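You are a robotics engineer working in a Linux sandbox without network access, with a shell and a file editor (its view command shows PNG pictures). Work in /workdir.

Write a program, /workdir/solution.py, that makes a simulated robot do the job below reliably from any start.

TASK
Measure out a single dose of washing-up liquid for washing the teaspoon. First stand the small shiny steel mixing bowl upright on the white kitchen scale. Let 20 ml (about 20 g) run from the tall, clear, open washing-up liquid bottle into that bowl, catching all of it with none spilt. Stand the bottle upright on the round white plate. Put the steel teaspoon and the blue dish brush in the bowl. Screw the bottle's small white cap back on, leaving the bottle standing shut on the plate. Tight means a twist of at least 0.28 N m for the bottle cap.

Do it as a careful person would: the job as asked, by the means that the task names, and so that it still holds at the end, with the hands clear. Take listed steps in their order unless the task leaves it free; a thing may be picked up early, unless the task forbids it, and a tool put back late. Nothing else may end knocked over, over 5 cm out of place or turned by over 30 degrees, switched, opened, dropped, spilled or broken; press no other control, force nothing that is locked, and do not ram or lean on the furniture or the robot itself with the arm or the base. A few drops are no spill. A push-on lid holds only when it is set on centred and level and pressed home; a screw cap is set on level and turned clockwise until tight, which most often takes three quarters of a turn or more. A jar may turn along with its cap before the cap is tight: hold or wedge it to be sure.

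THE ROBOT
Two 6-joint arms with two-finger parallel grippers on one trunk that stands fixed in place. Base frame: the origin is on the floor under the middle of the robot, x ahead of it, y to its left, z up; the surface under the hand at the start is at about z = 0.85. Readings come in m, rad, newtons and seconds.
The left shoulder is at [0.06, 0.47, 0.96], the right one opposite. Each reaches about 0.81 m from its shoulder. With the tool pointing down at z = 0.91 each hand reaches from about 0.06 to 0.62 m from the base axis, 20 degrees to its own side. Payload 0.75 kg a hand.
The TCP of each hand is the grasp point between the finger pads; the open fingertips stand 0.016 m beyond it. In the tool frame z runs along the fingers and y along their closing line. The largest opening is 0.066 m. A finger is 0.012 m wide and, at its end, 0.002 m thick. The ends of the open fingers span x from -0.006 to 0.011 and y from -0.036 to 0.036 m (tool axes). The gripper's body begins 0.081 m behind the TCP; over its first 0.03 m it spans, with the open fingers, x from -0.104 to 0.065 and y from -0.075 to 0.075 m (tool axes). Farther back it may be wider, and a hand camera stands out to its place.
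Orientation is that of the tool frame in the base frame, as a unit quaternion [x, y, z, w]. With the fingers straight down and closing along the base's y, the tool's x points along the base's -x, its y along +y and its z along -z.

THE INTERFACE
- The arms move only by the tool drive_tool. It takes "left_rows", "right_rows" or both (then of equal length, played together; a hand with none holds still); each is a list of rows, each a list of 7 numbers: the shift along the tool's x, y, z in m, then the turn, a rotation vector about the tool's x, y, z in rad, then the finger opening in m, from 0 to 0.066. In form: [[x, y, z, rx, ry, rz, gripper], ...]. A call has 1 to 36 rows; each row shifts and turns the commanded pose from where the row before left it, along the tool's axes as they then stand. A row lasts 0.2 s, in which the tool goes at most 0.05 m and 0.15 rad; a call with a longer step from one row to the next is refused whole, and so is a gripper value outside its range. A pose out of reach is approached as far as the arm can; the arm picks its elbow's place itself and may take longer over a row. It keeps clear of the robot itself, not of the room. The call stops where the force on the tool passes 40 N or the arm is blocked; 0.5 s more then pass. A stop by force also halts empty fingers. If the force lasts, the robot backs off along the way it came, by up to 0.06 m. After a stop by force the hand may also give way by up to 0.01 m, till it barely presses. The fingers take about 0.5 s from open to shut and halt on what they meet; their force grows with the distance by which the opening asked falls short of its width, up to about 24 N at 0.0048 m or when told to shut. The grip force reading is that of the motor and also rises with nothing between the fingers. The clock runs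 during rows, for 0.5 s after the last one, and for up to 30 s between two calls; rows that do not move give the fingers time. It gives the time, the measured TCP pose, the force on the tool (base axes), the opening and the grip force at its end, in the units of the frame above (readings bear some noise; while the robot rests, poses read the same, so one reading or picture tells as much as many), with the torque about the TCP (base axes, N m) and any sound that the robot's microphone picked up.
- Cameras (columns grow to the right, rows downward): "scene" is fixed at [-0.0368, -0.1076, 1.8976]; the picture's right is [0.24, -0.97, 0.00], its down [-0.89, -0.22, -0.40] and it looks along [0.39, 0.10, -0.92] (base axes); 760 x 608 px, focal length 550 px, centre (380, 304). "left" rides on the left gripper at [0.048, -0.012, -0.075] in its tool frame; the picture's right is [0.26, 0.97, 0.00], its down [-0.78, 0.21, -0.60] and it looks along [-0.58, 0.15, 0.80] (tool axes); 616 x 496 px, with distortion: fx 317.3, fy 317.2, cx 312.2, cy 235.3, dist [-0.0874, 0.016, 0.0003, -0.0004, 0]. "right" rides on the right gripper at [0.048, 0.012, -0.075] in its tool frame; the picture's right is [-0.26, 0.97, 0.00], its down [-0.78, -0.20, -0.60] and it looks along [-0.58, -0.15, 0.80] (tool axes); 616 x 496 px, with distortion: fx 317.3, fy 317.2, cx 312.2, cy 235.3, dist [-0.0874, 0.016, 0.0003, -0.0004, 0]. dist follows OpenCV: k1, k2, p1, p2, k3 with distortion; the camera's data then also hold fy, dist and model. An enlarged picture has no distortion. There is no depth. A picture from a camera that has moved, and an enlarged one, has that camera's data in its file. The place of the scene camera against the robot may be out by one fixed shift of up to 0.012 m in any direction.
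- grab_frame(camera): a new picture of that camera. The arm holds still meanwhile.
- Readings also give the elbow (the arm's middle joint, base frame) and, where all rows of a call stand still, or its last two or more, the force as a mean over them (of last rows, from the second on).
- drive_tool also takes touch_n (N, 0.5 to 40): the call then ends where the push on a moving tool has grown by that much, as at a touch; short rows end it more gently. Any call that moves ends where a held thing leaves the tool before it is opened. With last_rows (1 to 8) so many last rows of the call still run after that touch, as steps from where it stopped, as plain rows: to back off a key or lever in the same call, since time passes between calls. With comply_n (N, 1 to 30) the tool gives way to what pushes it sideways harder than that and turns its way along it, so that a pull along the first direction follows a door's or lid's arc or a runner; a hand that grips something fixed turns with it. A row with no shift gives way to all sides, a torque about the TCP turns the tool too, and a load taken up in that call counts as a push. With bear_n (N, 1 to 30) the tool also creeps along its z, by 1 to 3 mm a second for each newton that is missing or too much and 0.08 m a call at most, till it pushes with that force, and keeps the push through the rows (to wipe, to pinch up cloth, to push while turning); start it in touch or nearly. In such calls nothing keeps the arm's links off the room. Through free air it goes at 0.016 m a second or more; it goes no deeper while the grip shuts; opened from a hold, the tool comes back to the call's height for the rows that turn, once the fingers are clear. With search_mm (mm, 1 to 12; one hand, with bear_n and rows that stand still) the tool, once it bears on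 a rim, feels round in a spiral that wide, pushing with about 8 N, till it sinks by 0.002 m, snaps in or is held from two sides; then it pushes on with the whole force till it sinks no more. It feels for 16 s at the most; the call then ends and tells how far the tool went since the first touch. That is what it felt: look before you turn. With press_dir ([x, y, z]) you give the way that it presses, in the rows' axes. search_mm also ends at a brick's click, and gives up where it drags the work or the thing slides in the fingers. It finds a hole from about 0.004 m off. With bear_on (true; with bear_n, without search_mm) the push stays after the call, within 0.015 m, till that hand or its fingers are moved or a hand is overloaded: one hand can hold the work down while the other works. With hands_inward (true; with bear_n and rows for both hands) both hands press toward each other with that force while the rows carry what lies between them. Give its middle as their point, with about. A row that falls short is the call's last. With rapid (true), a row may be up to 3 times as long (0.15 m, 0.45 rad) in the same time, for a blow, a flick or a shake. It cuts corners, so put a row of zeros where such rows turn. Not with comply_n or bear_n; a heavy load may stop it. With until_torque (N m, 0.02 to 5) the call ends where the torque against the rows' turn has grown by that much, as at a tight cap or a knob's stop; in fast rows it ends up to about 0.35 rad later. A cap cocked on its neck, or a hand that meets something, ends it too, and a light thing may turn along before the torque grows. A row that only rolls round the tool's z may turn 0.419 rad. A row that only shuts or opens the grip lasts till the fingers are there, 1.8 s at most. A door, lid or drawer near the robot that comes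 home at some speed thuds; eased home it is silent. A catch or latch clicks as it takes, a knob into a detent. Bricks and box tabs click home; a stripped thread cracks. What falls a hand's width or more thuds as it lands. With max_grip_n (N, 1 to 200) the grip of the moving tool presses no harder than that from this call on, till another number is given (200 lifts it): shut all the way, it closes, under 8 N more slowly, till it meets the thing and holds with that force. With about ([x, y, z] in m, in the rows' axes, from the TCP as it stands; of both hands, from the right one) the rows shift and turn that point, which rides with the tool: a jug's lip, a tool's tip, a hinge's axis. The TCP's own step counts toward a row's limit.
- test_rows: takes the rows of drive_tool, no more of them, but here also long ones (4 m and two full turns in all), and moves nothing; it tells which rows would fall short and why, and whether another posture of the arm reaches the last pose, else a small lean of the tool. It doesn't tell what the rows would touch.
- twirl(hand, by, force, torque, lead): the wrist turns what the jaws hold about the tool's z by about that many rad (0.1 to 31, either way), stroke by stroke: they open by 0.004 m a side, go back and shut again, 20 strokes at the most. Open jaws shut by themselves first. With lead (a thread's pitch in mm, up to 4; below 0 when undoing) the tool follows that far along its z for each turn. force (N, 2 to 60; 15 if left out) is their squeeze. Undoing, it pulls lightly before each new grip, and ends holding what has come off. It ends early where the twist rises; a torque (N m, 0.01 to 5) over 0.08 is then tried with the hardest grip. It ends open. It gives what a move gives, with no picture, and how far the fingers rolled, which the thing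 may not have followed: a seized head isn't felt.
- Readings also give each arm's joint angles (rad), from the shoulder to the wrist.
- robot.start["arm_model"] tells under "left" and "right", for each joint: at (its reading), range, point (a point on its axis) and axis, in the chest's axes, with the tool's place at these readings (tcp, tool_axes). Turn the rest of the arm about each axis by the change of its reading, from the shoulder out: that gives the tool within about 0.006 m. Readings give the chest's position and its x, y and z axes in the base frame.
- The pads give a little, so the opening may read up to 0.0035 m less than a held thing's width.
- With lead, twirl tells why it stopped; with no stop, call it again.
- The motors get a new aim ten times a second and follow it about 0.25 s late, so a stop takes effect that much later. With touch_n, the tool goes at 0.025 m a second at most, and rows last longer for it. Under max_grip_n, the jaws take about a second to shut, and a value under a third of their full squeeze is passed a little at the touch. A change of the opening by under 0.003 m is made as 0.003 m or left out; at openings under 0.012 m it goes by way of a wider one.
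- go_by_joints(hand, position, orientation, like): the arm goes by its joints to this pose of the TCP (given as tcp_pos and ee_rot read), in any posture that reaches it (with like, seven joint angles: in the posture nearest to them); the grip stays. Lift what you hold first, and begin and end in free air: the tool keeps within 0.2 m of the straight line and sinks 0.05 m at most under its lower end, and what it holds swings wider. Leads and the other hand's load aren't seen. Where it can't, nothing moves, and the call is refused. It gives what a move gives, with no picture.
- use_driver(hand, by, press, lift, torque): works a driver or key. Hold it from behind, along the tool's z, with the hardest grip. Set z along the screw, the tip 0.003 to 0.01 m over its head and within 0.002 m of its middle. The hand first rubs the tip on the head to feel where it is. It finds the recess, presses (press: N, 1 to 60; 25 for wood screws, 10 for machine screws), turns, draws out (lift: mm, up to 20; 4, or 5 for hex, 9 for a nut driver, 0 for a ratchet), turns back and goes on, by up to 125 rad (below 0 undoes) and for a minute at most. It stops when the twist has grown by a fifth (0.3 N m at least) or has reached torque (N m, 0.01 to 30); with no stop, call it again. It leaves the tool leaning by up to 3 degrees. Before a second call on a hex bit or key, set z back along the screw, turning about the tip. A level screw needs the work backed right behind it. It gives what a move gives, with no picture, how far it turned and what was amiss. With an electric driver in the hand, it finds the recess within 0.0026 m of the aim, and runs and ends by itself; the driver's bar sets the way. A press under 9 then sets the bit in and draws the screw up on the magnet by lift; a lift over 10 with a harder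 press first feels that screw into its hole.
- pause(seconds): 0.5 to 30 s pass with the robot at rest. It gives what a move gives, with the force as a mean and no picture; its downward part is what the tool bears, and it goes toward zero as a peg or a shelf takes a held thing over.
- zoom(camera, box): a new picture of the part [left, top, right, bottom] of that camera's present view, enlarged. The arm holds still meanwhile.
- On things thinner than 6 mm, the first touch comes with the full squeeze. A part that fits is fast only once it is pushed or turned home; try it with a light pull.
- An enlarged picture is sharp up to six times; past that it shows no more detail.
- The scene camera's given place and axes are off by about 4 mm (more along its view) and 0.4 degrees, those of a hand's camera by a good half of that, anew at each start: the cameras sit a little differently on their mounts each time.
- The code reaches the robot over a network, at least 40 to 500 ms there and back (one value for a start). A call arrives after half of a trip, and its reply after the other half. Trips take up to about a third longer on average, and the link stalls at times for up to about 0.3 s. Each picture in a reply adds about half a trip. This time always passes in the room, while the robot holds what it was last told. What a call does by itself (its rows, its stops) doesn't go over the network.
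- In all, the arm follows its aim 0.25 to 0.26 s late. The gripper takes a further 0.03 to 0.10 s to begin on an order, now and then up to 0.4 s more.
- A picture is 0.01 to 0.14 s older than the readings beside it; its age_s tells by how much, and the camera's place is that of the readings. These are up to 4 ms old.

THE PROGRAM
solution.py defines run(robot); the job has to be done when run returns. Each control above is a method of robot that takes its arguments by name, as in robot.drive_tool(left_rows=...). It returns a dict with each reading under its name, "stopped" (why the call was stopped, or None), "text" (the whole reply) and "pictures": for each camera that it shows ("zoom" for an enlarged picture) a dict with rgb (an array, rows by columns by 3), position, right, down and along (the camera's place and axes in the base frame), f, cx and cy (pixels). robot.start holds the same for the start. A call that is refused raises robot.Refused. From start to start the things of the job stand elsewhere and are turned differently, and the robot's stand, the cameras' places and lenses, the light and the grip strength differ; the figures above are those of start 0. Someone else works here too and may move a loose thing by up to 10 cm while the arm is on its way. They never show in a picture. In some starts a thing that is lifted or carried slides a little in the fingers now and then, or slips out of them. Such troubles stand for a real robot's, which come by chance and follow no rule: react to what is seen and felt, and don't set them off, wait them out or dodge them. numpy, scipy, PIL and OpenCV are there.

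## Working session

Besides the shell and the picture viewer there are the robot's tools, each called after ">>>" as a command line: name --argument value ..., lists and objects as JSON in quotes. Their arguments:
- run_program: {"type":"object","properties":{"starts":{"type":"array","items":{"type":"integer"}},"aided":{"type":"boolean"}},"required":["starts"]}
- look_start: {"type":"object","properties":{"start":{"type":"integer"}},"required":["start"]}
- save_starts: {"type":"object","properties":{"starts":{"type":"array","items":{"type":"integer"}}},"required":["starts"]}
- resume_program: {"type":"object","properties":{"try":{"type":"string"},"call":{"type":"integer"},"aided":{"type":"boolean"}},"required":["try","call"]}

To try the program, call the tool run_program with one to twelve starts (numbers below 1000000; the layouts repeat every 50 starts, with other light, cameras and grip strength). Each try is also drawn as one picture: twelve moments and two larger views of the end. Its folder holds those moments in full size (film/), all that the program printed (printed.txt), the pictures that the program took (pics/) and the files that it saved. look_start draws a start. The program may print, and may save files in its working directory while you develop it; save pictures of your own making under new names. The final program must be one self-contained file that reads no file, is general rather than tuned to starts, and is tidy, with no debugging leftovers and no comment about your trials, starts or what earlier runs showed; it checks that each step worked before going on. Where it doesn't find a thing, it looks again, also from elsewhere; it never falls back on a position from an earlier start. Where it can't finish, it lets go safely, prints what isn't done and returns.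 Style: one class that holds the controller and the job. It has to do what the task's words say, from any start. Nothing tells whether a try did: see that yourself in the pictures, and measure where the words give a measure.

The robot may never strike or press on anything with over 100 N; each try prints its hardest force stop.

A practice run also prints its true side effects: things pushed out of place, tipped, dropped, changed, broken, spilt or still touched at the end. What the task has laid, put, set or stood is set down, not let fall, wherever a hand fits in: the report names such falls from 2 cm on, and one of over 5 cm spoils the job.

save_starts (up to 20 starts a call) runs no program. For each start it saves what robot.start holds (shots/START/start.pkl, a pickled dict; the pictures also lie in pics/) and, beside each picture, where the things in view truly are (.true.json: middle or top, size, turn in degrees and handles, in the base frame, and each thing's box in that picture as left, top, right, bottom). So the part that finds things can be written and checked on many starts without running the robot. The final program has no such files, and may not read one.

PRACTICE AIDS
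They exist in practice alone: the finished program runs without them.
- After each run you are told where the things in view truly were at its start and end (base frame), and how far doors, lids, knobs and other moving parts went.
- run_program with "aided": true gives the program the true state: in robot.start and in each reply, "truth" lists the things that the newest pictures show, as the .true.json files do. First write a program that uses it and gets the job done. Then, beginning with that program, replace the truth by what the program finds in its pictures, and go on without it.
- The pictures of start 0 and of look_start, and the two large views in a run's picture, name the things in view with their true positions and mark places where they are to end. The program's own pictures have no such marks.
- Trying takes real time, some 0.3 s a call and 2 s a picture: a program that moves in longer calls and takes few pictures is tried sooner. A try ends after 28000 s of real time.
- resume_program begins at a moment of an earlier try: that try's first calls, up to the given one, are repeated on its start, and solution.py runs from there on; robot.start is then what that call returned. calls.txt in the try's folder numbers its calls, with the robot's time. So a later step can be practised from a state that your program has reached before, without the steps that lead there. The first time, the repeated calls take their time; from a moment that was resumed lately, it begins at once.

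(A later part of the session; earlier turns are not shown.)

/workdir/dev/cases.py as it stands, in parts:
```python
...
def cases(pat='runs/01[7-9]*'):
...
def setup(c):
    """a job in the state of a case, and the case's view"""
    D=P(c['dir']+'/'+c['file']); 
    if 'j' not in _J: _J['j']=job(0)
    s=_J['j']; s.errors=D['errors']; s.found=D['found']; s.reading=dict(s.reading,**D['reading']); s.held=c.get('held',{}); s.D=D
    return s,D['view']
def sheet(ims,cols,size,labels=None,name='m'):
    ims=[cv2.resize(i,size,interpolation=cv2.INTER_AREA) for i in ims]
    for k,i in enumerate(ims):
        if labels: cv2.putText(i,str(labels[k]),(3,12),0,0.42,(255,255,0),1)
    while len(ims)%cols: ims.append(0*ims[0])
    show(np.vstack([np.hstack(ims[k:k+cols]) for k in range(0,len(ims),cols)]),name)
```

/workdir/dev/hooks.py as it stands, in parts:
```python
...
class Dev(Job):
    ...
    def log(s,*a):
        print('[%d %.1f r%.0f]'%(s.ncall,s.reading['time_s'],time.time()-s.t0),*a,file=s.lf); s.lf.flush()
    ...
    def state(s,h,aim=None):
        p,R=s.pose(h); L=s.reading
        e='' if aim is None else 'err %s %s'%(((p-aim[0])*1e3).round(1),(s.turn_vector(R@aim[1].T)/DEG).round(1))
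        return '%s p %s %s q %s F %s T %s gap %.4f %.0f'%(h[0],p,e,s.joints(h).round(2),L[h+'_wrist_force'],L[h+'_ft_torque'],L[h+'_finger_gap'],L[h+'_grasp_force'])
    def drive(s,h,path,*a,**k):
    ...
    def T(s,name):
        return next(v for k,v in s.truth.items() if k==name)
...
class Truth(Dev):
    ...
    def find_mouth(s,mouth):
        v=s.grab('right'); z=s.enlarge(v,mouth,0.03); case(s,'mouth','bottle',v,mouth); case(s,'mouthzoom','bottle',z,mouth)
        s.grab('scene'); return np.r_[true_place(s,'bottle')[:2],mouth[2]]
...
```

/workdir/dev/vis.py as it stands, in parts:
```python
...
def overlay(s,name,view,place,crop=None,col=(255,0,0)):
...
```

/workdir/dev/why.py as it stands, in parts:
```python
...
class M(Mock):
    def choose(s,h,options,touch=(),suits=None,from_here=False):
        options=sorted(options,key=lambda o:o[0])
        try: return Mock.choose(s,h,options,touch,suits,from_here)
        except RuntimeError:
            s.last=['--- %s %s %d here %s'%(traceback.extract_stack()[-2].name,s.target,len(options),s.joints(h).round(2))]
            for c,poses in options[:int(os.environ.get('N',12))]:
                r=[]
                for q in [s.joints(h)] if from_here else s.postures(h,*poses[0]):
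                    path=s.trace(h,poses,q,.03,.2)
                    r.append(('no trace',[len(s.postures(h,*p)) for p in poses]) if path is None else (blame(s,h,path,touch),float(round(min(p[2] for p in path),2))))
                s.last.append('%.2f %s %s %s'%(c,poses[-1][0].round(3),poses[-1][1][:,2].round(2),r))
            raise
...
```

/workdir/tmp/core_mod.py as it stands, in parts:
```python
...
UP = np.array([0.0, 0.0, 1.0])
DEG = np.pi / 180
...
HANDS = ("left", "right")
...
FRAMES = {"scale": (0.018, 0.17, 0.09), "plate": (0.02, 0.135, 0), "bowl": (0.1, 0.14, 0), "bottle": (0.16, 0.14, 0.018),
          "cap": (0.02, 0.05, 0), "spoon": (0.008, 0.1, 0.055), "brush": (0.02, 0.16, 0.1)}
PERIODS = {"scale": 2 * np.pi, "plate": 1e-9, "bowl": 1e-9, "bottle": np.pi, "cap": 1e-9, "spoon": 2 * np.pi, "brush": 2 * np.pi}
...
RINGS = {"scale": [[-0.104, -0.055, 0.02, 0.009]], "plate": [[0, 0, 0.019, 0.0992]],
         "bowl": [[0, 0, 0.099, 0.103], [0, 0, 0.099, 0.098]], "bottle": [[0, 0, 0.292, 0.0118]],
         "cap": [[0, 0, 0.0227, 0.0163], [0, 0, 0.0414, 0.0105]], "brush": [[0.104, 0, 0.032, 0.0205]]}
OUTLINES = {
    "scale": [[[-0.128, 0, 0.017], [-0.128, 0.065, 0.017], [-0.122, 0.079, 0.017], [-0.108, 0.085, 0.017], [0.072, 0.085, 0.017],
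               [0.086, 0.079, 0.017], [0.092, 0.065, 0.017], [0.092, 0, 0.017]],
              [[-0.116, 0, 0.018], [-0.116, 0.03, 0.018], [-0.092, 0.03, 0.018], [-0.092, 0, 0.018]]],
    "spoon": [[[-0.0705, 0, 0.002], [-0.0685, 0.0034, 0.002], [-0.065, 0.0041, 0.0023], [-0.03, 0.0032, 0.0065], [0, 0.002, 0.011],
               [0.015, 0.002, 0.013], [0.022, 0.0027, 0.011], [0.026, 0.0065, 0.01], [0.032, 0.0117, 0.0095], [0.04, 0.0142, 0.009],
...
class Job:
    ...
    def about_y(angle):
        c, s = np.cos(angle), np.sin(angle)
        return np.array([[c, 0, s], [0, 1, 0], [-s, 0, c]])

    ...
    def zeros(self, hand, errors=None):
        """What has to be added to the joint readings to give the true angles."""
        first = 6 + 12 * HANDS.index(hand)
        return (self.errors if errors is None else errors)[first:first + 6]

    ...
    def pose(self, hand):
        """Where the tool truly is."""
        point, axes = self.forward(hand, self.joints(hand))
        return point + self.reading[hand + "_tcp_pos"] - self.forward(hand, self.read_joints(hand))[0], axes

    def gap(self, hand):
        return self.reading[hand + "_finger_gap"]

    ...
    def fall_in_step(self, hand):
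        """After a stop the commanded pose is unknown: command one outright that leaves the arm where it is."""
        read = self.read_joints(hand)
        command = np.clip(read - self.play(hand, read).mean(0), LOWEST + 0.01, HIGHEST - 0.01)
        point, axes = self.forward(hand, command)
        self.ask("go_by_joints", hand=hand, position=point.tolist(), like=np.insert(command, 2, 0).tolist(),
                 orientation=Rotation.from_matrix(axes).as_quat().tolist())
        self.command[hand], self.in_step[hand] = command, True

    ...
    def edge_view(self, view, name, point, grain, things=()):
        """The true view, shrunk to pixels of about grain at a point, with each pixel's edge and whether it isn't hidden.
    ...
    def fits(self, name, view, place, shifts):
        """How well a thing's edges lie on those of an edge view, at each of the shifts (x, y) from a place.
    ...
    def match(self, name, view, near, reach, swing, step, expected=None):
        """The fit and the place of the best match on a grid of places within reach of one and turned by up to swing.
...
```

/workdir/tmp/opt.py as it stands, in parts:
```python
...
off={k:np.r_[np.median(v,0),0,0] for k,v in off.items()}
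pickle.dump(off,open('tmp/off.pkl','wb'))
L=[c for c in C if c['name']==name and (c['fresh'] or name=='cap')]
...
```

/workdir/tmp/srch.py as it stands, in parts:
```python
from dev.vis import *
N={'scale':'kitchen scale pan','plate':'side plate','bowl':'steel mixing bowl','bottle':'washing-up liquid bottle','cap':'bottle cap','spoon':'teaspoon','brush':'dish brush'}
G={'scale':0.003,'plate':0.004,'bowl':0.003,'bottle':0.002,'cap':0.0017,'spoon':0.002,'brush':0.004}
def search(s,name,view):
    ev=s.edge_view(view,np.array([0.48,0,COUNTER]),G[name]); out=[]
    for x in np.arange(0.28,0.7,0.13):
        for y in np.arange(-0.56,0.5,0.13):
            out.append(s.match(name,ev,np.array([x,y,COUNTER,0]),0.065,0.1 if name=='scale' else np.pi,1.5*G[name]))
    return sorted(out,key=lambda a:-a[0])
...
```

View /workdir/tmp/m.png

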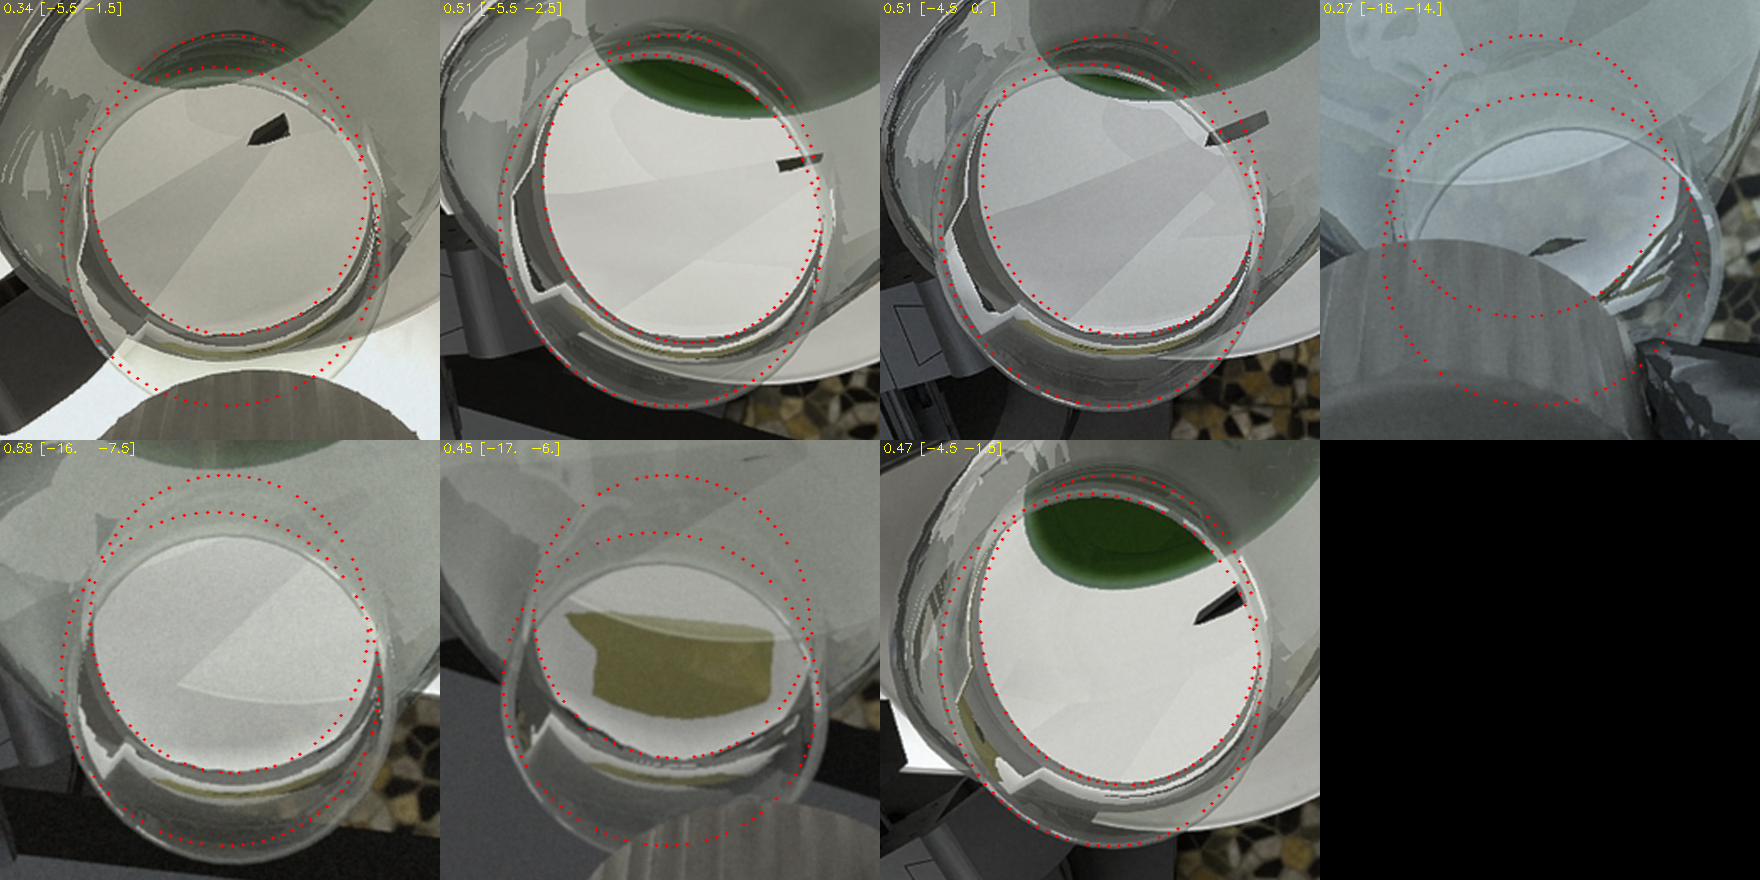

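```bash
cd /workdir && cat > tmp/a.py <<'E'
from dev.vis import *
import core_mod as M
C=cases(); off=P('tmp/off.pkl'); ims=[];lab=[]
M.PERIODS['neck']=1e-9; M.FRAMES['neck']=(0,0.03,0)
print({k[4:]:(v[:2]*1e3).round(1).tolist() for k,v in off.items()})
V=[]
for c in C:
    if c['kind']=='mouthzoom':
        s,v=setup(c); s.grip={h:s.gap(h) for h in HANDS}; near=np.r_[c['near'],0]+off[c['run']]
        V.append([c,[s.edge_view(v,'neck',c['near'],g) for g in (0.00015,0.0003)],near])
M.RINGS['neck']=[[0,0,0,0.0127]]
for a in V:
    out=[]
    for k in (0,1):
        R=[s.match('neck',a[1][k],a[2]+[0,0,dz,0],0.03,0,(0.0002,0.0003)[k]) for dz in np.arange(-0.009,0.0091,0.0015)]
        r=max(R,key=lambda r:r[0]); print(a[0]['run'],k,np.round([r[0] for r in R],2),((r[1]-a[2])*1e3).round(1)[:3]); out.append(r)
    r=out[0]; s,v=setup(a[0]); ims.append(overlay(s,'neck',v,r[1],440)); lab.append('%.2f %s'%(r[0],((r[1]-a[2])*1e3).round(1)[:3]))
sheet(ims,4,(440,440),lab)
E
./py tmp/a.py
```

```text
{'start0': [6.4, 1.6], 'start13': [2.6, 5.4], 'start4': [-0.6, -0.6], 'start8': [0.6, 1.6], 'start1': [4.2, 5.8], 'start10': [1.0, 2.6], 'start18': [1.6, -3.2], 'start19': [-1.0, -5.8], 'start25': [2.2, 0.6], 'start28': [-5.8, 2.2], 'start50': [8.0, 2.6], 'start58': [1.6, 1.6], 'start63': [4.2, 4.8], 'start9': [1.6, 1.6]}Traceback (most recent call last):
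  File "/workdir/tmp/a.py", line 15, in <module>
    R=[s.match('neck',a[1][k],a[2]+[0,0,dz,0],0.03,0,(0.0002,0.0003)[k]) for dz in np.arange(-0.009,0.0091,0.0015)]
       ~~~~~~~^^^^^^^^^^^^^^^^^^^^^^^^^^^^^^^^^^^^^^^^^^^^^^^^^^^^^^^^^^
  File "/workdir/tmp/core_mod.py", line 859, in match
    fits = self.fits(name, view, near + [0, 0, 0, turn], shifts)
  File "/workdir/tmp/core_mod.py", line 841, in fits
    found = cv2.remap(view["edges"], places.reshape(len(shifts), -1, 2), None, cv2.INTER_LINEAR)
cv2.error: OpenCV(4.12.0) /io/opencv/modules/imgproc/src/imgwarp.cpp:1713: error: (-215:Assertion failed) dst.cols < SHRT_MAX && dst.rows < SHRT_MAX && src.cols < SHRT_MAX && src.rows < SHRT_MAX in function 'remap'
```

```bash
cd /workdir && sed -i 's/R=\[s.match(.neck.,a\[1\]\[k\],a\[2\]+\[0,0,dz,0\],0.03,0,(0.0002,0.0003)\[k\])/R=[s.match("neck",a[1][k],s.match("neck",a[1][1],a[2]+[0,0,dz,0],0.026,0,0.0003)[1],0.001,0,0.0001)/; /^print({k/d' tmp/a.py && ./py tmp/a.py
```

```text
017_start4 0 [0.44 0.38 0.37 0.35 0.29 0.26 0.36 0.34 0.39 0.35 0.37 0.39 0.4 ] [-4.3 -2.1 -9. ]
017_start4 1 [0.49 0.46 0.43 0.41 0.37 0.32 0.35 0.38 0.4  0.42 0.43 0.4  0.4 ] [-4.3 -2.1 -9. ]
017_start8 0 [0.49 0.41 0.44 0.4  0.46 0.64 0.52 0.52 0.53 0.51 0.5  0.43 0.39] [-6.  -3.  -1.5]
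017_start8 1 [0.43 0.4  0.43 0.44 0.53 0.57 0.54 0.48 0.47 0.42 0.42 0.42 0.41] [-6.  -3.  -1.5]
018_start10 0 [0.43 0.38 0.43 0.45 0.53 0.58 0.54 0.58 0.5  0.51 0.46 0.4  0.33] [-4.3  0.   1.5]
018_start10 1 [0.5  0.47 0.47 0.48 0.55 0.57 0.52 0.55 0.47 0.45 0.45 0.42 0.4 ] [-5.5  0.2 -1.5]
018_start18 0 [0.2  0.19 0.22 0.21 0.21 0.22 0.25 0.24 0.22 0.2  0.19 0.22 0.19] [-17.5 -14.8   0. ]
018_start18 1 [0.22 0.23 0.24 0.25 0.24 0.26 0.25 0.25 0.23 0.2  0.2  0.19 0.23] [-18.7 -14.6  -1.5]
018_start50 0 [0.3  0.31 0.3  0.3  0.33 0.34 0.4  0.4  0.37 0.48 0.48 0.41 0.34] [-15.4  -8.3   4.5]
018_start50 1 [0.26 0.28 0.29 0.29 0.34 0.34 0.49 0.47 0.44 0.57 0.53 0.49 0.44] [-15.4  -8.2   4.5]
018_start58 0 [0.47 0.47 0.44 0.4  0.23 0.27 0.33 0.37 0.24 0.32 0.3  0.3  0.28] [-12.4  -5.6  -9. ]
018_start58 1 [0.48 0.48 0.45 0.43 0.25 0.29 0.32 0.39 0.25 0.35 0.34 0.33 0.32] [-11.7  -5.6  -7.5]
018_start9 0 [0.45 0.47 0.46 0.43 0.52 0.55 0.49 0.48 0.46 0.36 0.35 0.35 0.31] [-5.  -1.9 -1.5]
018_start9 1 [0.49 0.48 0.45 0.49 0.54 0.54 0.48 0.43 0.4  0.38 0.38 0.38 0.36] [-5.2 -2.  -3. ]
```

View /workdir/tmp/m.png

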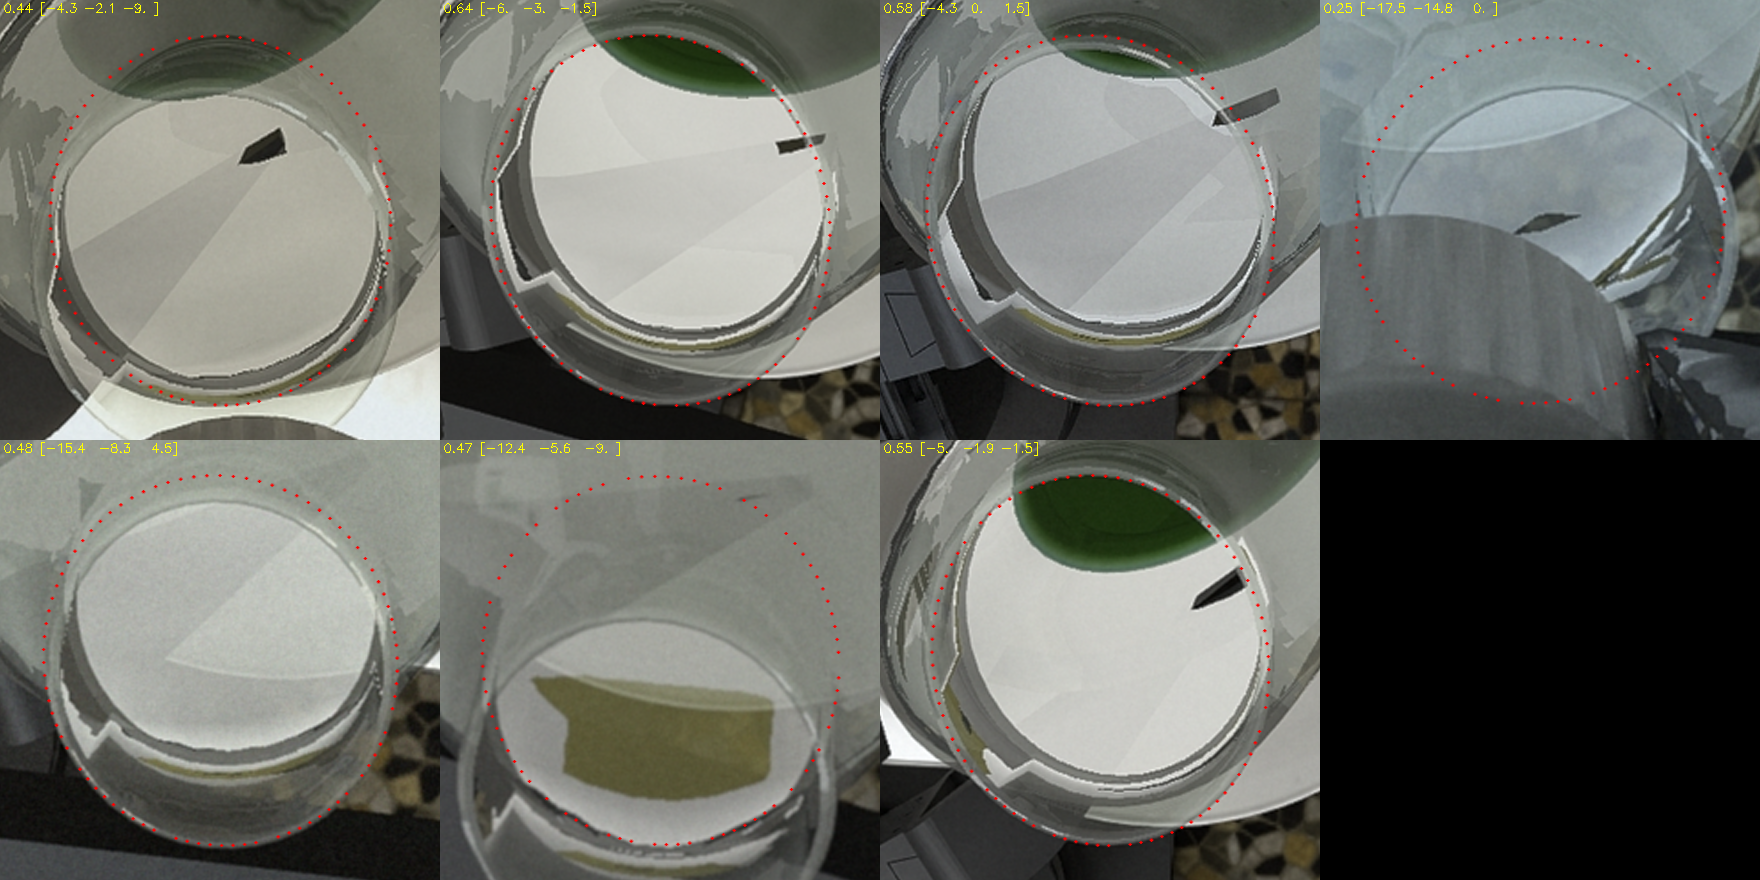

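```bash
cd /workdir && cat > tmp/a.py <<'E'
from dev.vis import *
import core_mod as M
C=cases(); off=P('tmp/off.pkl'); ims=[];lab=[]
M.PERIODS['neck']=1e-9; M.FRAMES['neck']=(0,0.03,0)
V=[]; G={'start4':(-6.5,-2),'start8':(-6,-3),'start10':(-5,0),'start18':(-20,-15),'start50':(-16,-8),'start58':(-18.5,-6.5),'start9':(-5,-2)}
for c in C:
    if c['kind']=='mouthzoom':
        s,v=setup(c); s.grip={h:s.gap(h) for h in HANDS}; near=np.r_[c['near'],s.D['truth']['washing-up liquid bottle']['yaw']*DEG]+off[c['run']]
        V.append([c,[s.edge_view(v,'neck',c['near'],g) for g in (0.0002,0.0003)],near,near+np.r_[G[c['run'][4:]],0,0]/1e3])
th=np.linspace(0,np.pi,30)
def oval(a,b,z): return np.c_[a*np.cos(th),b*np.sin(th),z+0*th].tolist()
def setx(x,low=True): M.OUTLINES['neck']=[oval(x[0],x[1],0)]+([oval(x[2],x[3],x[4])] if low else []); s.shapes.clear()
def sc(x,low):
    setx(x,low); R=[max((s.match('neck',a[1][0],a[3]+[0,0,dz,0],0.002,0,0.0002) for dz in(-0.002,0,0.002)),key=lambda r:r[0]) for a in V]; return np.mean([r[0] for r in R]),R
res=[(sc([a,b],False),a,b) for a in np.arange(0.0115,0.0141,0.0003) for b in np.arange(0.0105,0.0136,0.0003)]
res.sort(key=lambda r:-r[0][0])
for r in res[:5]: print('%.3f a %.1f b %.1f'%(r[0][0],r[1]*1e3,r[2]*1e3),np.round([q[0] for q in r[0][1]],2))
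a0,b0=res[0][1:]
for a,r in zip(V,res[0][0][1]): a[3]=r[1]
res=[]
for a in np.arange(0.011,0.0151,0.0005):
  for b in np.arange(0.010,0.0141,0.0005):
    for z in np.arange(-0.03,-0.009,0.002):
        M.OUTLINES['neck']=[oval(a,b,z)]; s.shapes.clear(); res.append((np.mean([s.fits('neck',v[1][0],v[3],np.zeros((1,2)))[0] for v in V]),a,b,z))
res.sort(reverse=True); print(np.round(np.array(res[:6])*[1,1e3,1e3,1e3],2))
setx([a0,b0,*res[0][1:]])
for a in V:
    R=[s.match('neck',a[1][1],a[2],0.026,0,0.0003)]
    r=R[0]; s,v=setup(a[0]); ims.append(overlay(s,'neck',v,r[1],440)); lab.append('%.2f %s %s'%(r[0],((r[1]-a[3])*1e3).round(1)[:3],((a[3]-a[2])*1e3).round(1)[:3]))
sheet(ims,4,(440,440),lab)
E
./py tmp/a.py
```

```text
0.515 a 12.4 b 12.3 [0.34 0.59 0.58 0.44 0.63 0.46 0.56]
0.514 a 12.7 b 12.6 [0.35 0.59 0.58 0.43 0.67 0.44 0.54]
0.509 a 12.7 b 12.3 [0.32 0.58 0.57 0.45 0.67 0.45 0.53]
0.506 a 12.1 b 12.3 [0.34 0.57 0.59 0.43 0.58 0.47 0.57]
0.506 a 12.4 b 12.6 [0.34 0.59 0.55 0.42 0.62 0.46 0.56]
[[  0.41  13.    13.5  -22.  ]
 [  0.38  13.    13.   -20.  ]
 [  0.38  13.    12.5  -20.  ]
 [  0.38  13.    13.   -22.  ]
 [  0.37  13.    10.   -10.  ]
 [  0.37  12.    11.5  -18.  ]]
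```

View /workdir/tmp/m.png

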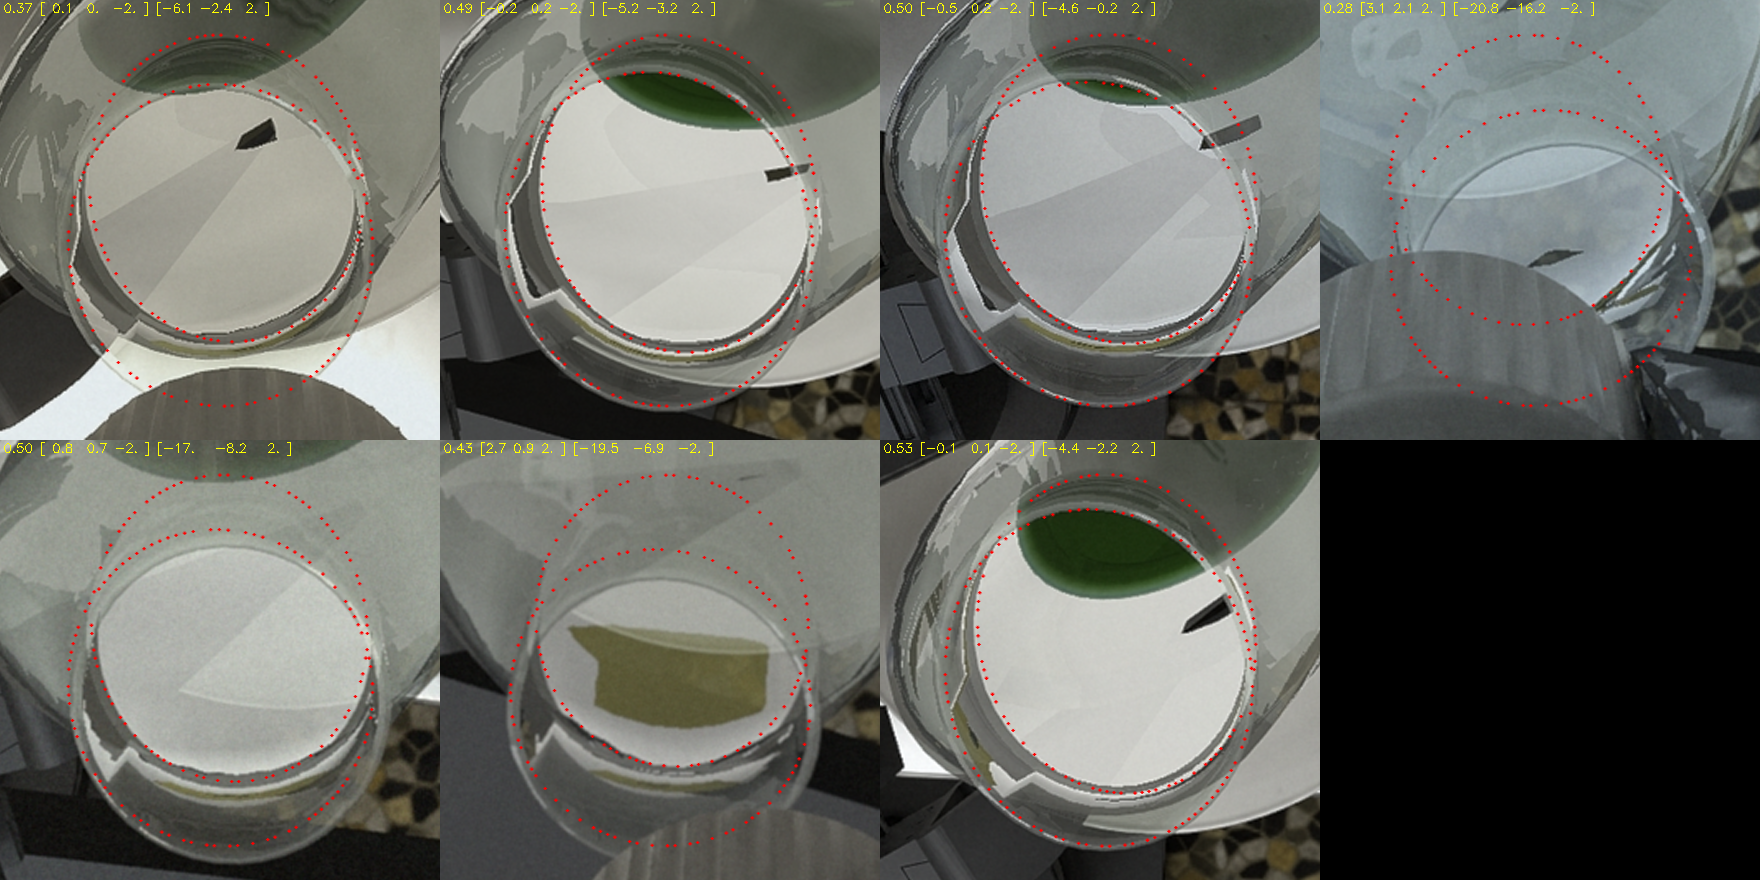

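```bash
cd /workdir && cat > tmp/a.py <<'E'
from dev.vis import *
C=cases(); off=P('tmp/off.pkl')
for c in C:
    if c['kind']=='heldcap':
        s,v=setup(c); s.grip={h:s.gap(h) for h in HANDS}; p,R=s.pose('right'); t=s.D['truth']['bottle cap']
        ev=s.edge_view(v,'cap',p,0.0004); out=[]
        for tilt in np.arange(-8,9,2)*DEG:
            # the view in a frame in which the cap stands upright at the origin
            A=R@s.about_y(tilt)@np.diag([-1,1,-1]); w=dict(ev,position=A.T@(ev['position']-p),axes=A.T@ev['axes'])
            sh=np.c_[np.arange(-0.012,0.012,0.0002),np.zeros(120)]
            F=np.array([s.fits('cap',w,np.array([0,0,-z,0]),sh) for z in np.arange(0.012,0.028,0.0004)]); i,j=np.unravel_index(F.argmax(),F.shape)
            o=R.T@A@np.array([sh[j,0],0,-(0.012+0.0004*i)]); out.append((F.max(),tilt/DEG,o[0]*1e3,o[2]*1e3))
        b=max(out); print(c['run'],'truth',(R.T@(np.array(t['centre'])+off[c['run']][:3]-0.022*UP-p)*1e3).round(1),t['tilt'],'best',np.round(b,2),'untilted',np.round(out[4],2),'gap %.4f'%s.gap('right'))
E
./py tmp/a.py; grep -n -B12 -A3 "left the tool" runs/018_start28/log.txt | cut -c1-260 | head -40; grep -i -E "slip|slid|drop|fell|side eff" -r runs/018_start28/printed.txt runs/018_start19/printed.txt | cut -c1-400
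```

```text
017_start4 truth [ 3.3  3.6 18.1] 1 best [ 0.51  2.    1.9  19.95] untilted [ 0.48  0.    2.   19.2 ] gap 0.0317
017_start8 truth [-2.2 -0.  17.9] 0 best [ 0.53  0.   -1.6  18.8 ] untilted [ 0.53  0.   -1.6  18.8 ] gap 0.0315
018_start10 truth [-1.4  2.2 15.6] 1 best [ 0.48  0.   -3.   16.4 ] untilted [ 0.48  0.   -3.   16.4 ] gap 0.0315
018_start18 truth [ 1.4 -0.4 22.3] 1 best [ 0.41  2.    0.67 24.79] untilted [ 0.39  0.    0.8  23.6 ] gap 0.0314
018_start50 truth [-7.8 -3.  18.4] 1 best [ 0.47  0.   -8.6  19.2 ] untilted [ 0.47  0.   -8.6  19.2 ] gap 0.0295
018_start58 truth [-4.1  0.5 22.2] 1 best [ 0.41  0.   -4.2  22.  ] untilted [ 0.41  0.   -4.2  22.  ] gap 0.0312
018_start9 truth [-3.4  1.9 17.1] 1 best [ 0.47  0.   -2.4  17.6 ] untilted [ 0.47  0.   -2.4  17.6 ] gap 0.0313
162-[276 345.1 r1082]   drive 31 l p [0.3572 0.0624 0.9243] err [ 2.9 -0.9  3.3] [-0.3 -0.2 -0.1] q [ 0.94  0.56  1.21  0.    1.36 -0.25] F [-10.2, 14.6, -1.9] T [0.34, 0.19, 0.0] gap 0.0660 0
163-[279 347.8 r1087]   drive 5 l p [0.3548 0.0624 0.8827] err [ 0.6 -0.8  2.7] [-0.1 -0.1  0.5] q [ 0.95  0.59  1.29 -0.    1.25 -0.23] F [1.8, -2.4, 6.3] T [0.32, 0.28, 0.02] gap 0.0300 0
164-[280 348.6 r1088]   drive 1 l p [0.3545 0.0628 0.8786] err [ 0.2 -0.4  0.6] [-0.2 -0.2 -0.3] q [ 0.95  0.59  1.31 -0.    1.24 -0.25] F [1.6, -2.8, 6.5] T [0.29, 0.3, 0.02] gap 0.0300 0
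165-[281 349.4 r1089]   drive 1 l p [0.3544 0.0628 0.8752] err [0.2 0.5 0.3] [ 0.   0.  -0.2] q [ 0.95  0.6   1.31 -0.    1.23 -0.25] F [0.2, -0.6, 5.2] T [0.34, 0.3, 0.01] gap 0.0300 0
166-[282 350.4 r1090]   drive 1 l p [0.355  0.0636 0.8709] err [ 0.8  1.1 -0.9] [ 0.3 -0.2  0.3] q [ 0.95  0.6   1.31 -0.01  1.22 -0.24] F [-1.1, 2.2, 3.5] T [-0.05, 0.09, 0.0] gap 0.0300 0
167-[283 351.2 r1091]   drive 1 l p [0.3554 0.0632 0.8696] err [1.2 0.6 0.7] [ 0.2 -0.4  0.3] q [ 0.95  0.61  1.32 -0.01  1.21 -0.24] F [1.7, -1.9, 5.9] T [0.35, 0.26, 0.0] gap 0.0300 0
168-[284 352.0 r1092]   drive 1 l p [0.3552 0.0635 0.8673] err [1.1 0.8 1.4] [-0.  -0.5  0.2] q [ 0.95  0.61  1.32 -0.01  1.21 -0.24] F [3.2, -3.9, 9.0] T [0.33, 0.42, 0.07] gap 0.0300 0
169-[285 352.8 r1093]   drive 1 l p [0.3554 0.0634 0.8672] err [1.2 0.5 4.3] [-0.1 -0.6  0.2] q [ 0.95  0.61  1.32 -0.01  1.21 -0.24] F [3.8, -4.4, 14.3] T [0.5, 0.57, -0.02] gap 0.0300 0
170-[286 353.8 r1095]   drive 1 l p [0.3554 0.0634 0.8672] err [1.2 0.4 7.2] [-0.2 -0.7  0. ] q [ 0.95  0.6   1.33 -0.01  1.2  -0.24] F [0.0, 0.5, 13.9] T [0.23, 0.38, -0.18] gap 0.0304 0
171-[287 354.9 r1096]   fingers 0 l p [0.3479 0.0592 0.8673]  q [ 0.96  0.6   1.33  0.    1.2  -0.23] F [-5.9, 3.3, 13.5] T [0.55, 0.53, 0.0] gap 0.0056 29
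172-[288 356.7 r1099]   drive 6 l p [0.3529 0.0629 0.9253] err [-2.5 -0.5 -1.9] [ 0.5  0.3 -0.2] q [ 0.95  0.55  1.22 -0.01  1.37 -0.24] F [-0.2, -1.3, -8.6] T [-0.33, -0.17, 0.02] gap 0.0056 29
173-[288 356.7 r1099]   choose cost 1.93 best 1.75 10736 q [ 0.47  0.72  0.72  0.02  1.59 -0.63] room 0.017 0.4s
174:[289 359.1 r1103]    call drive_tool {} stopped: stopped in row 4 (left hand): the held thing left the tool; the commanded pose is now the measured one | left joints allow a turn about the tool's z of: [2.618, -3.316] ; stopped in row 4 (left hand): the he
175-[289 359.1 r1103]   drive 15 l p [0.4118 0.0733 0.9584] err [-146.  -136.6  -29.4] [ 2.4  1.2 -6.2] q [ 0.85  0.59  1.03 -0.02  1.45 -0.36] F [-8.9, 8.6, -2.9] T [-0.35, -0.2, 0.03] gap 0.0000 22
176-[289 359.1 r1103] FAILED spoon Traceback (most recent call last):
177-  File "solution.py", line 1342, in play
--
179-         ~^^
180-  File "solution.py", line 1335, in <lambda>
181-    return [('survey',s.survey),('bowl',s.stand_bowl),('near',s.bring_plate_near),('stage',s.lay_cap_ready),('dose',s.dose),('stand',s.stand_bottle),('spoon',lambda:s.put_in_bowl('spoon',-0.012,0,0,0.03,0.001,0.014)),('brush',lambda:s.put_in_bowl('brush',-
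182-                                                                                                                                                                     ~~~~~~~~~~~~~^^^^^^^^^^^^^^^^^^^^^^^^^^^^^^^^^^^^^
183-  File "solution.py", line 1110, in put_in_bowl
184-    self.travel("left", q)
185-    ~~~~~~~~~~~^^^^^^^^^^^
186-  File "solution.py", line 454, in travel
187-    self.follow(hand, self.route(hand, goal))
188-    ~~~~~~~~~~~^^^^^^^^^^^^^^^^^^^^^^^^^^^^^^
189-  File "solution.py", line 464, in follow
190-    raise RuntimeError(f"the {hand} arm was stopped: {stopped}")
191:RuntimeError: the left arm was stopped: stopped in row 4 (left hand): the held thing left the tool; the commanded pose is now the measured one
192-
```

```bash
cd /workdir && for k in 63 1 25; do grep -m1 -B4 -A1 "stopped: stopped" runs/018_start$k/log.txt | cut -c1-330; echo; done; cat > tmp/a.py <<'E'
import re,glob,numpy as np
R=[]
for f in glob.glob('/workdir/runs/01[78]*/log.txt'):
    for l in open(f):
        m=re.search(r'drive (\d+) (\w) p .* q \[([^\]]*)\] F \[([^\]]*)\]',l)
        if m: q=np.array(m[3].split(),float); F=np.array(m[4].split(','),float); R.append((q[2],np.linalg.norm(F),int(m[1])))
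R=np.array(R)
for a in np.arange(0.4,1.4,0.1):
    k=(R[:,0]>=a)&(R[:,0]<a+0.1)
    if k.any(): print('%.1f'%a,k.sum(),np.percentile(R[k,1],[50,90,100]).round(0))
E
./py tmp/a.py
```

```text
[82 111.1 r235]   fingers 0 l p [0.4679 0.3159 0.9395]  q [ 0.36  0.19  1.75 -0.    0.99 -1.57] F [2.1, -1.1, 5.3] T [0.15, 0.28, 0.02] gap 0.0106 24
[83 112.8 r238]   drive 6 l p [0.4648 0.3136 0.9945] err [-3.8 -0.6 -6.3] [ 0.2  1.2 -0.4] q [ 0.36  0.14  1.62  0.01  1.18 -1.58] F [0.6, -1.2, -11.1] T [0.03, -0.13, 0.04] gap 0.0106 24
[83 112.8 r238]   choose cost 0.05 best 0.00 36 q [ 0.36  0.14  1.62  0.01  1.18 -1.58] room 0.026 0.0s
[84 116.2 r244]   drive 14 l p [0.5376 0.1284 0.9968] err [-0.9  1.8 -2. ] [ 0.8  0.4 -0.2] q [ 0.62  0.78  0.58 -0.    1.58 -1.58] F [-26.7, 19.4, -11.2] T [0.02, -0.1, -0.02] gap 0.0106 24
[85 117.9 r248]    call drive_tool {} stopped: stopped in row 3 (left hand): the force on the tool passed its limit at 40 N (the readings are from after the stop); the commanded pose is now the measured one | left joints allow a turn about the tool's z of: [1.396, -4.538] ; stops so far: 1, the hardest at 40 N ; stopped in row 3
[85 117.9 r248]   drive 3 l p [0.5381 0.1261 0.963 ] err [-0.5 -0.6 -7.8] [0.9 1.3 0.1] q [ 0.62  0.78  0.7   0.    1.47 -1.57] F [-21.6, 14.8, -8.3] T [-0.05, -0.1, -0.01] gap 0.0106 24

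[67 83.7 r163]   fingers 0 l p [0.4681 0.3171 0.9386]  q [ 0.36  0.19  1.76 -0.01  0.99 -1.56] F [2.9, 1.0, 6.8] T [0.06, 0.38, 0.01] gap 0.0104 33
[68 85.5 r166]   drive 6 l p [0.4677 0.3169 0.998 ] err [-1.2  0.8 -2.4] [ 0.5  0.6 -0. ] q [ 0.36  0.14  1.62 -0.01  1.18 -1.57] F [0.3, -0.3, -11.1] T [-0.02, -0.17, 0.02] gap 0.0104 33
[68 85.5 r166]   choose cost 0.05 best 0.00 36 q [ 0.36  0.14  1.62 -0.01  1.18 -1.57] room 0.026 0.0s
[69 88.8 r173]   drive 14 l p [0.5406 0.1315 0.9988] err [1.2 3.  0.4] [ 1.  -0.2 -0. ] q [ 0.62  0.78  0.58 -0.02  1.57 -1.58] F [-28.2, 20.7, -12.2] T [0.0, -0.14, 0.04] gap 0.0104 33
[70 89.9 r175]    call drive_tool {} stopped: stopped in row 3 (left hand): the force on the tool passed its limit at 40 N (the readings are from after the stop); the commanded pose is now the measured one | left joints allow a turn about the tool's z of: [1.396, -4.538] ; stops so far: 1, the hardest at 40 N ; stopped in row 3 
[70 89.9 r175]   drive 3 l p [0.5392 0.1294 0.9818] err [-0.2  1.  11.4] [1.2 0.5 0.1] q [ 0.62  0.77  0.65 -0.02  1.52 -1.58] F [-28.2, 20.8, -11.0] T [-0.18, -0.02, 0.04] gap 0.0104 33

[276 458.5 r1057]   fingers 0 l p [ 0.3324 -0.1264  0.8689]  q [ 1.23  0.92  0.84 -0.37  0.96  0.77] F [0.9, -6.8, 8.8] T [0.38, 0.24, 0.25] gap 0.0057 23
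[277 460.6 r1059]   drive 6 l p [ 0.3356 -0.1205  0.9225] err [ 0.7  3.5 -6.4] [ 1.3 -0.9 -0.2] q [ 1.23  0.88  0.73 -0.36  1.13  0.7 ] F [-0.2, 4.1, -9.9] T [-0.36, -0.21, -0.14] gap 0.0057 23
[277 460.6 r1060]   choose cost 3.16 best 2.89 3719 q [ 0.77  0.74  0.62 -0.08  1.32  2.29] room 0.014 0.3s
[278 465.7 r1066]   drive 18 l p [0.5172 0.0452 1.0202] err [-5.2  2.2 -3.5] [ 1.6 -0.  -0.2] q [ 0.78  0.73  0.66 -0.1   1.31  2.29] F [26.8, -28.0, 7.9] T [0.24, 0.12, 0.05] gap 0.0057 23
[281 471.3 r1075]    call drive_tool {} stopped: stopped in row 11 (left hand): the force on the tool passed its limit at 40 N (the readings are from after the stop); the commanded pose is now the measured one | left joints allow a turn about the tool's z of: [5.236, -0.698] ; stops so far: 1, the hardest at 40 N ; stopped in ro
[281 471.3 r1075]   drive 11 l p [0.5453 0.0217 0.9424] err [ 0.3 -1.6 -1.3] [-0.1 -0.2 -0.1] q [ 0.77  0.9   0.61 -0.08  1.17  2.3 ] F [1.9, -1.8, -0.2] T [-0.01, -0.03, -0.04] gap 0.0057 23

0.5 2 [36. 37. 37.]
0.6 25 [20. 36. 40.]
0.7 84 [20. 35. 40.]
0.8 86 [18. 34. 37.]
0.9 103 [21. 27. 31.]
1.0 139 [13. 26. 31.]
1.1 119 [10. 23. 29.]
1.2 28 [18. 24. 26.]
1.3 68 [ 9. 21. 26.]
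```

```bash
cd /workdir && cat dev/mock.py; grep -h TWIST runs/017_start4/log.txt | awk '{printf "%s/%s ",$5,$7}'; echo;  grep -h TWIST runs/018_start10/log.txt | awk '{printf "%s/%s ",$5,$7}'; echo; grep -h TWIST runs/018_start9/log.txt | awk '{printf "%s/%s ",$5,$7}'; echo; for k in 017_start4 018_start10 018_start9 017_start8 018_start18 018_start50 018_start58 018_start25 018_start28; do grep -h DOSE runs/$k/log.txt | awk '{if($8>0||f){printf "%s:%s ",$6,$8;f=1}}'; echo; done
```

```text
"""kinematic mock: checks that the planning works on the saved layouts"""
from dev.off import *
import traceback
NAMES={'scale':'kitchen scale pan','plate':'side plate','bowl':'steel mixing bowl','bottle':'washing-up liquid bottle','cap':'bottle cap','spoon':'teaspoon','brush':'dish brush'}
WIDTH={'bowl':0.0104,'bottle':0.04,'cap':0.032,'spoon':0.005,'brush':0.016}
class Mock(Job):
    def __init__(s,i,shake=0):
        super().__init__(NoRobot(load(i))); s.W={}; s.rep=[]; s.nrows=0; s.w=173; s.target=None; s.touchy=()
        T={t['name']:t for t in truth(i)}
        for n,m in NAMES.items():
            if m in T: t=T[m]; s.W[n]=np.r_[(t.get('centre') or t['top'])[:2],COUNTER,0 if n in('scale','plate','bowl','cap') else t['yaw']*DEG]
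        s.W['cap']=s.W['scale']+[0,-0.3,0,0]
        if shake:
            g=np.random.default_rng(i+100*shake); n=['bowl','bottle','cap','spoon','brush','plate'][g.integers(6)]
            for _ in range(200):
                p=s.W[n]+np.r_[g.uniform(.04,.1)*s.heading(g.uniform(0,6.3)),0]; b=np.array(BALLS[n]); c=s.spot(p,b[:,:3])
                ok=p[0]>s.W['scale'][0]+FRONT_EDGE+(.05 if n in('bowl','plate') else .02) and (c[:,0]+b[:,3]).max()<s.W['scale'][0]+.09
                for m in s.W:
                    if m!=n: o=np.array(BALLS[m]); d=s.spot(s.W[m],o[:,:3]); ok&=(np.linalg.norm(c[:,None,:2]-d[:,:2],axis=2)-b[:,3:]-o[:,3]).min()>0.01 and s.apart(p,s.W[m])>.05
                if ok: s.W[n]=p; s.rep.append('moved:'+n); break
    def ask(s,c,**k): return {'stopped':None}
    def roll(s,h,a,*b,**k): s.drive(h,[s.joints(h)+[0,0,0,0,0,a]])
    def drive(s,h,path,free=True,caution=1):
        q=path[-1]; s.nrows+=len(path)+4; s.reading[h+'_joint angles']=np.insert(q,2,0); s.reading[h+'_tcp_pos']=s.forward(h,q)[0]
        s.reading['right_ft_torque']=[0,0,0.08+np.clip(s.joints('right')[5]-1.4,0,.37)]
    def settle(s,*a,**k): pass
    def fingers(s,h,o,**k):
        s.grip[h]=o; s.reading[h+'_finger_gap']=o
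        if o==0: s.reading[h+'_finger_gap']=0.012 if s.target=='bottle' and s.pose(h)[0][2]>1.1 else WIDTH[s.target]
    def lower(s,h,p,R,*a): s.move(h,(p,R))
    def reach_for(s,h,n,*a): s.target=n; return super().reach_for(h,n,*a)
    def grab(s,c): return None
    def enlarge(s,*a): return None
    def draw_map(s): pass
    def calibrate(s,h): pass
    def note(s,n,p): s.W[n]=p; return super().note(n,p)
    def search(s,n,v): return s.W[n]
    def locate(s,n,v,near): return s.W[n]
    def weigh(s,v): return s.w
    def dosed(s,*a): s.w+=5
    def twisted(s,*a): pass
    def find_mouth(s,m): return m
    def find_held_cap(s): return s.held['right'][1]
    def turn_bottle(s,y): s.rep.append('TURN'); super().turn_bottle(y)
    def slide_plate(s,t): s.rep.append('SLIDE%.0f'%(100*s.apart(t,s.found['plate']))); super().slide_plate(t)
    def drag_plate(s,t): s.rep.append('DRAG%.0f'%(100*s.apart(t,s.found['plate']))); super().drag_plate(t)
    def travel(s,h,g,*a):
        t=time.time(); n=s.nrows; super().travel(h,g,*a)
        if time.time()-t>1.5 or s.nrows-n>90: s.rep.append('(route %s %.0fs %d rows)'%(traceback.extract_stack()[-2].name,time.time()-t,s.nrows-n))
    def choose(s,h,options,touch=(),*a,**k):
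        options=list(options); t=time.time(); q,poses=super().choose(h,options,touch,*a,**k); path=s.trace(h,poses,q); room=s.clearance(h,path,touch)
        c=next(c for c,p in options if p is poses)-min(c for c,p in options); who=traceback.extract_stack()[-2].name; who=s.target if who=='reach_for' else who
        if who=='put_in_bowl' and s.held: s.rep.append('%s+%.0fmm z%.0f r%.0f'%(s.held[h][0],c/60*1e3,1e3*(s.body(h,path[-1])[:len(s.load[h]),2].mean()-.868),room*1e3))
        elif room<0.0055 or c>0.9 or time.time()-t>4: s.rep.append('%s(c%.1f r%.0f %.0fs)'%(who,c,room*1e3,time.time()-t))
        return q,poses
def steps(s):
    return [('survey',s.survey),('bowl',s.stand_bowl),('near',s.bring_plate_near),('stage',s.lay_cap_ready),('dose',s.dose),('stand',s.stand_bottle),('spoon',lambda:s.put_in_bowl('spoon',-0.012,0,0,0.03,0.001,0.014)),('brush',lambda:s.put_in_bowl('brush',-0.01,0.007,-20*DEG,0.045,0.008,0.028)),('shut',s.shut_bottle),('back',s.return_plate)]
def one(a):
    i,shake=a; s=Mock(i,shake); t=time.time()
    for n,f in steps(s):
        try: f()
        except Exception as e:
            s.rep.append('FAIL in %s: %s @%s'%(n,e,'>'.join(f.name for f in traceback.extract_tb(e.__traceback__)[1:] if f.name not in('choose','<lambda>')))); break
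    return '%2d %3.0fs rows %4d '%(i,time.time()-t,s.nrows)+' '.join(s.rep)
if __name__=='__main__':
    from multiprocessing import Pool
    shake=int(os.environ.get('SHAKE',0)); L=list(map(int,sys.argv[1:])) or range(40)
    with Pool(2) as p:
        for r in p.imap(one,[(i,shake) for i in L]): print(r,flush=True)
0.000/-0.030 0.030/-0.040 0.000/-0.040 0.045/-0.040 0.010/-0.040 -0.025/-0.080 -0.045/-0.040 0.015/-0.050 0.025/-0.070 0.045/-0.070 0.005/-0.120 0.055/-0.100 -0.025/-0.120 0.005/-0.100 0.395/-0.440 
0.000/-0.020 0.005/-0.040 -0.010/-0.020 0.005/0.000 0.000/-0.030 -0.060/0.010 -0.050/-0.030 -0.055/-0.010 -0.050/-0.040 0.010/-0.040 -0.110/-0.040 0.010/-0.090 -0.090/-0.030 0.000/-0.050 -0.020/-0.010 0.010/-0.030 0.060/-0.020 -0.040/-0.060 0.010/0.000 -0.030/-0.040 -0.040/-0.010 0.170/-0.170 0.230/-0.250 0.330/-0.330 0.380/-0.360 0.400/-0.420 0.470/-0.490 0.480/-0.400 0.560/-0.450 0.450/-0.520 0.500/-0.520 0.220/-0.230 0.400/-0.390 
0.000/0.050 -0.010/0.020 0.010/0.040 -0.010/0.010 0.000/-0.020 -0.040/0.030 0.000/-0.010 0.030/-0.030 0.040/0.000 0.020/-0.040 -0.020/0.000 -0.080/-0.030 -0.060/0.000 -0.070/0.030 0.040/0.070 0.010/0.040 -0.010/0.040 -0.030/-0.020 0.000/0.010 0.020/-0.060 -0.040/0.040 -0.020/-0.060 -0.030/0.010 -0.010/-0.010 0.010/-0.030 0.020/0.000 0.020/-0.020 0.050/-0.020 
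95.57:3 95.71:5 95.63:5 95.31:4 95.14:2 94.97:2 
98.95:1 98.74:5 98.33:6 98.65:2 98.66:2 98.08:3 97.77:2 
98.95:1 98.74:5 98.04:7 97.78:3 97.97:1 98.01:1 98.66:0 98.35:2 
96.90:1 97.04:5 96.94:6 97.14:2 96.36:8 
97.26:8 95.93:8 96.12:1 96.92:0 96.96:1 96.66:2 
95.94:1 95.74:5 95.53:5 95.17:4 95.02:2 95.06:1 95.10:1 95.14:1 
99.35:5 98.75:7 97.83:5 98.63:0 98.67:1 98.71:1 98.75:1 
98.61:2 97.81:8 96.86:6 97.05:1 97.09:1 97.74:0 97.44:2 
101.08:4 100.29:8 99.78:4 99.47:2 100.12:0 100.77:0 100.47:2 
```

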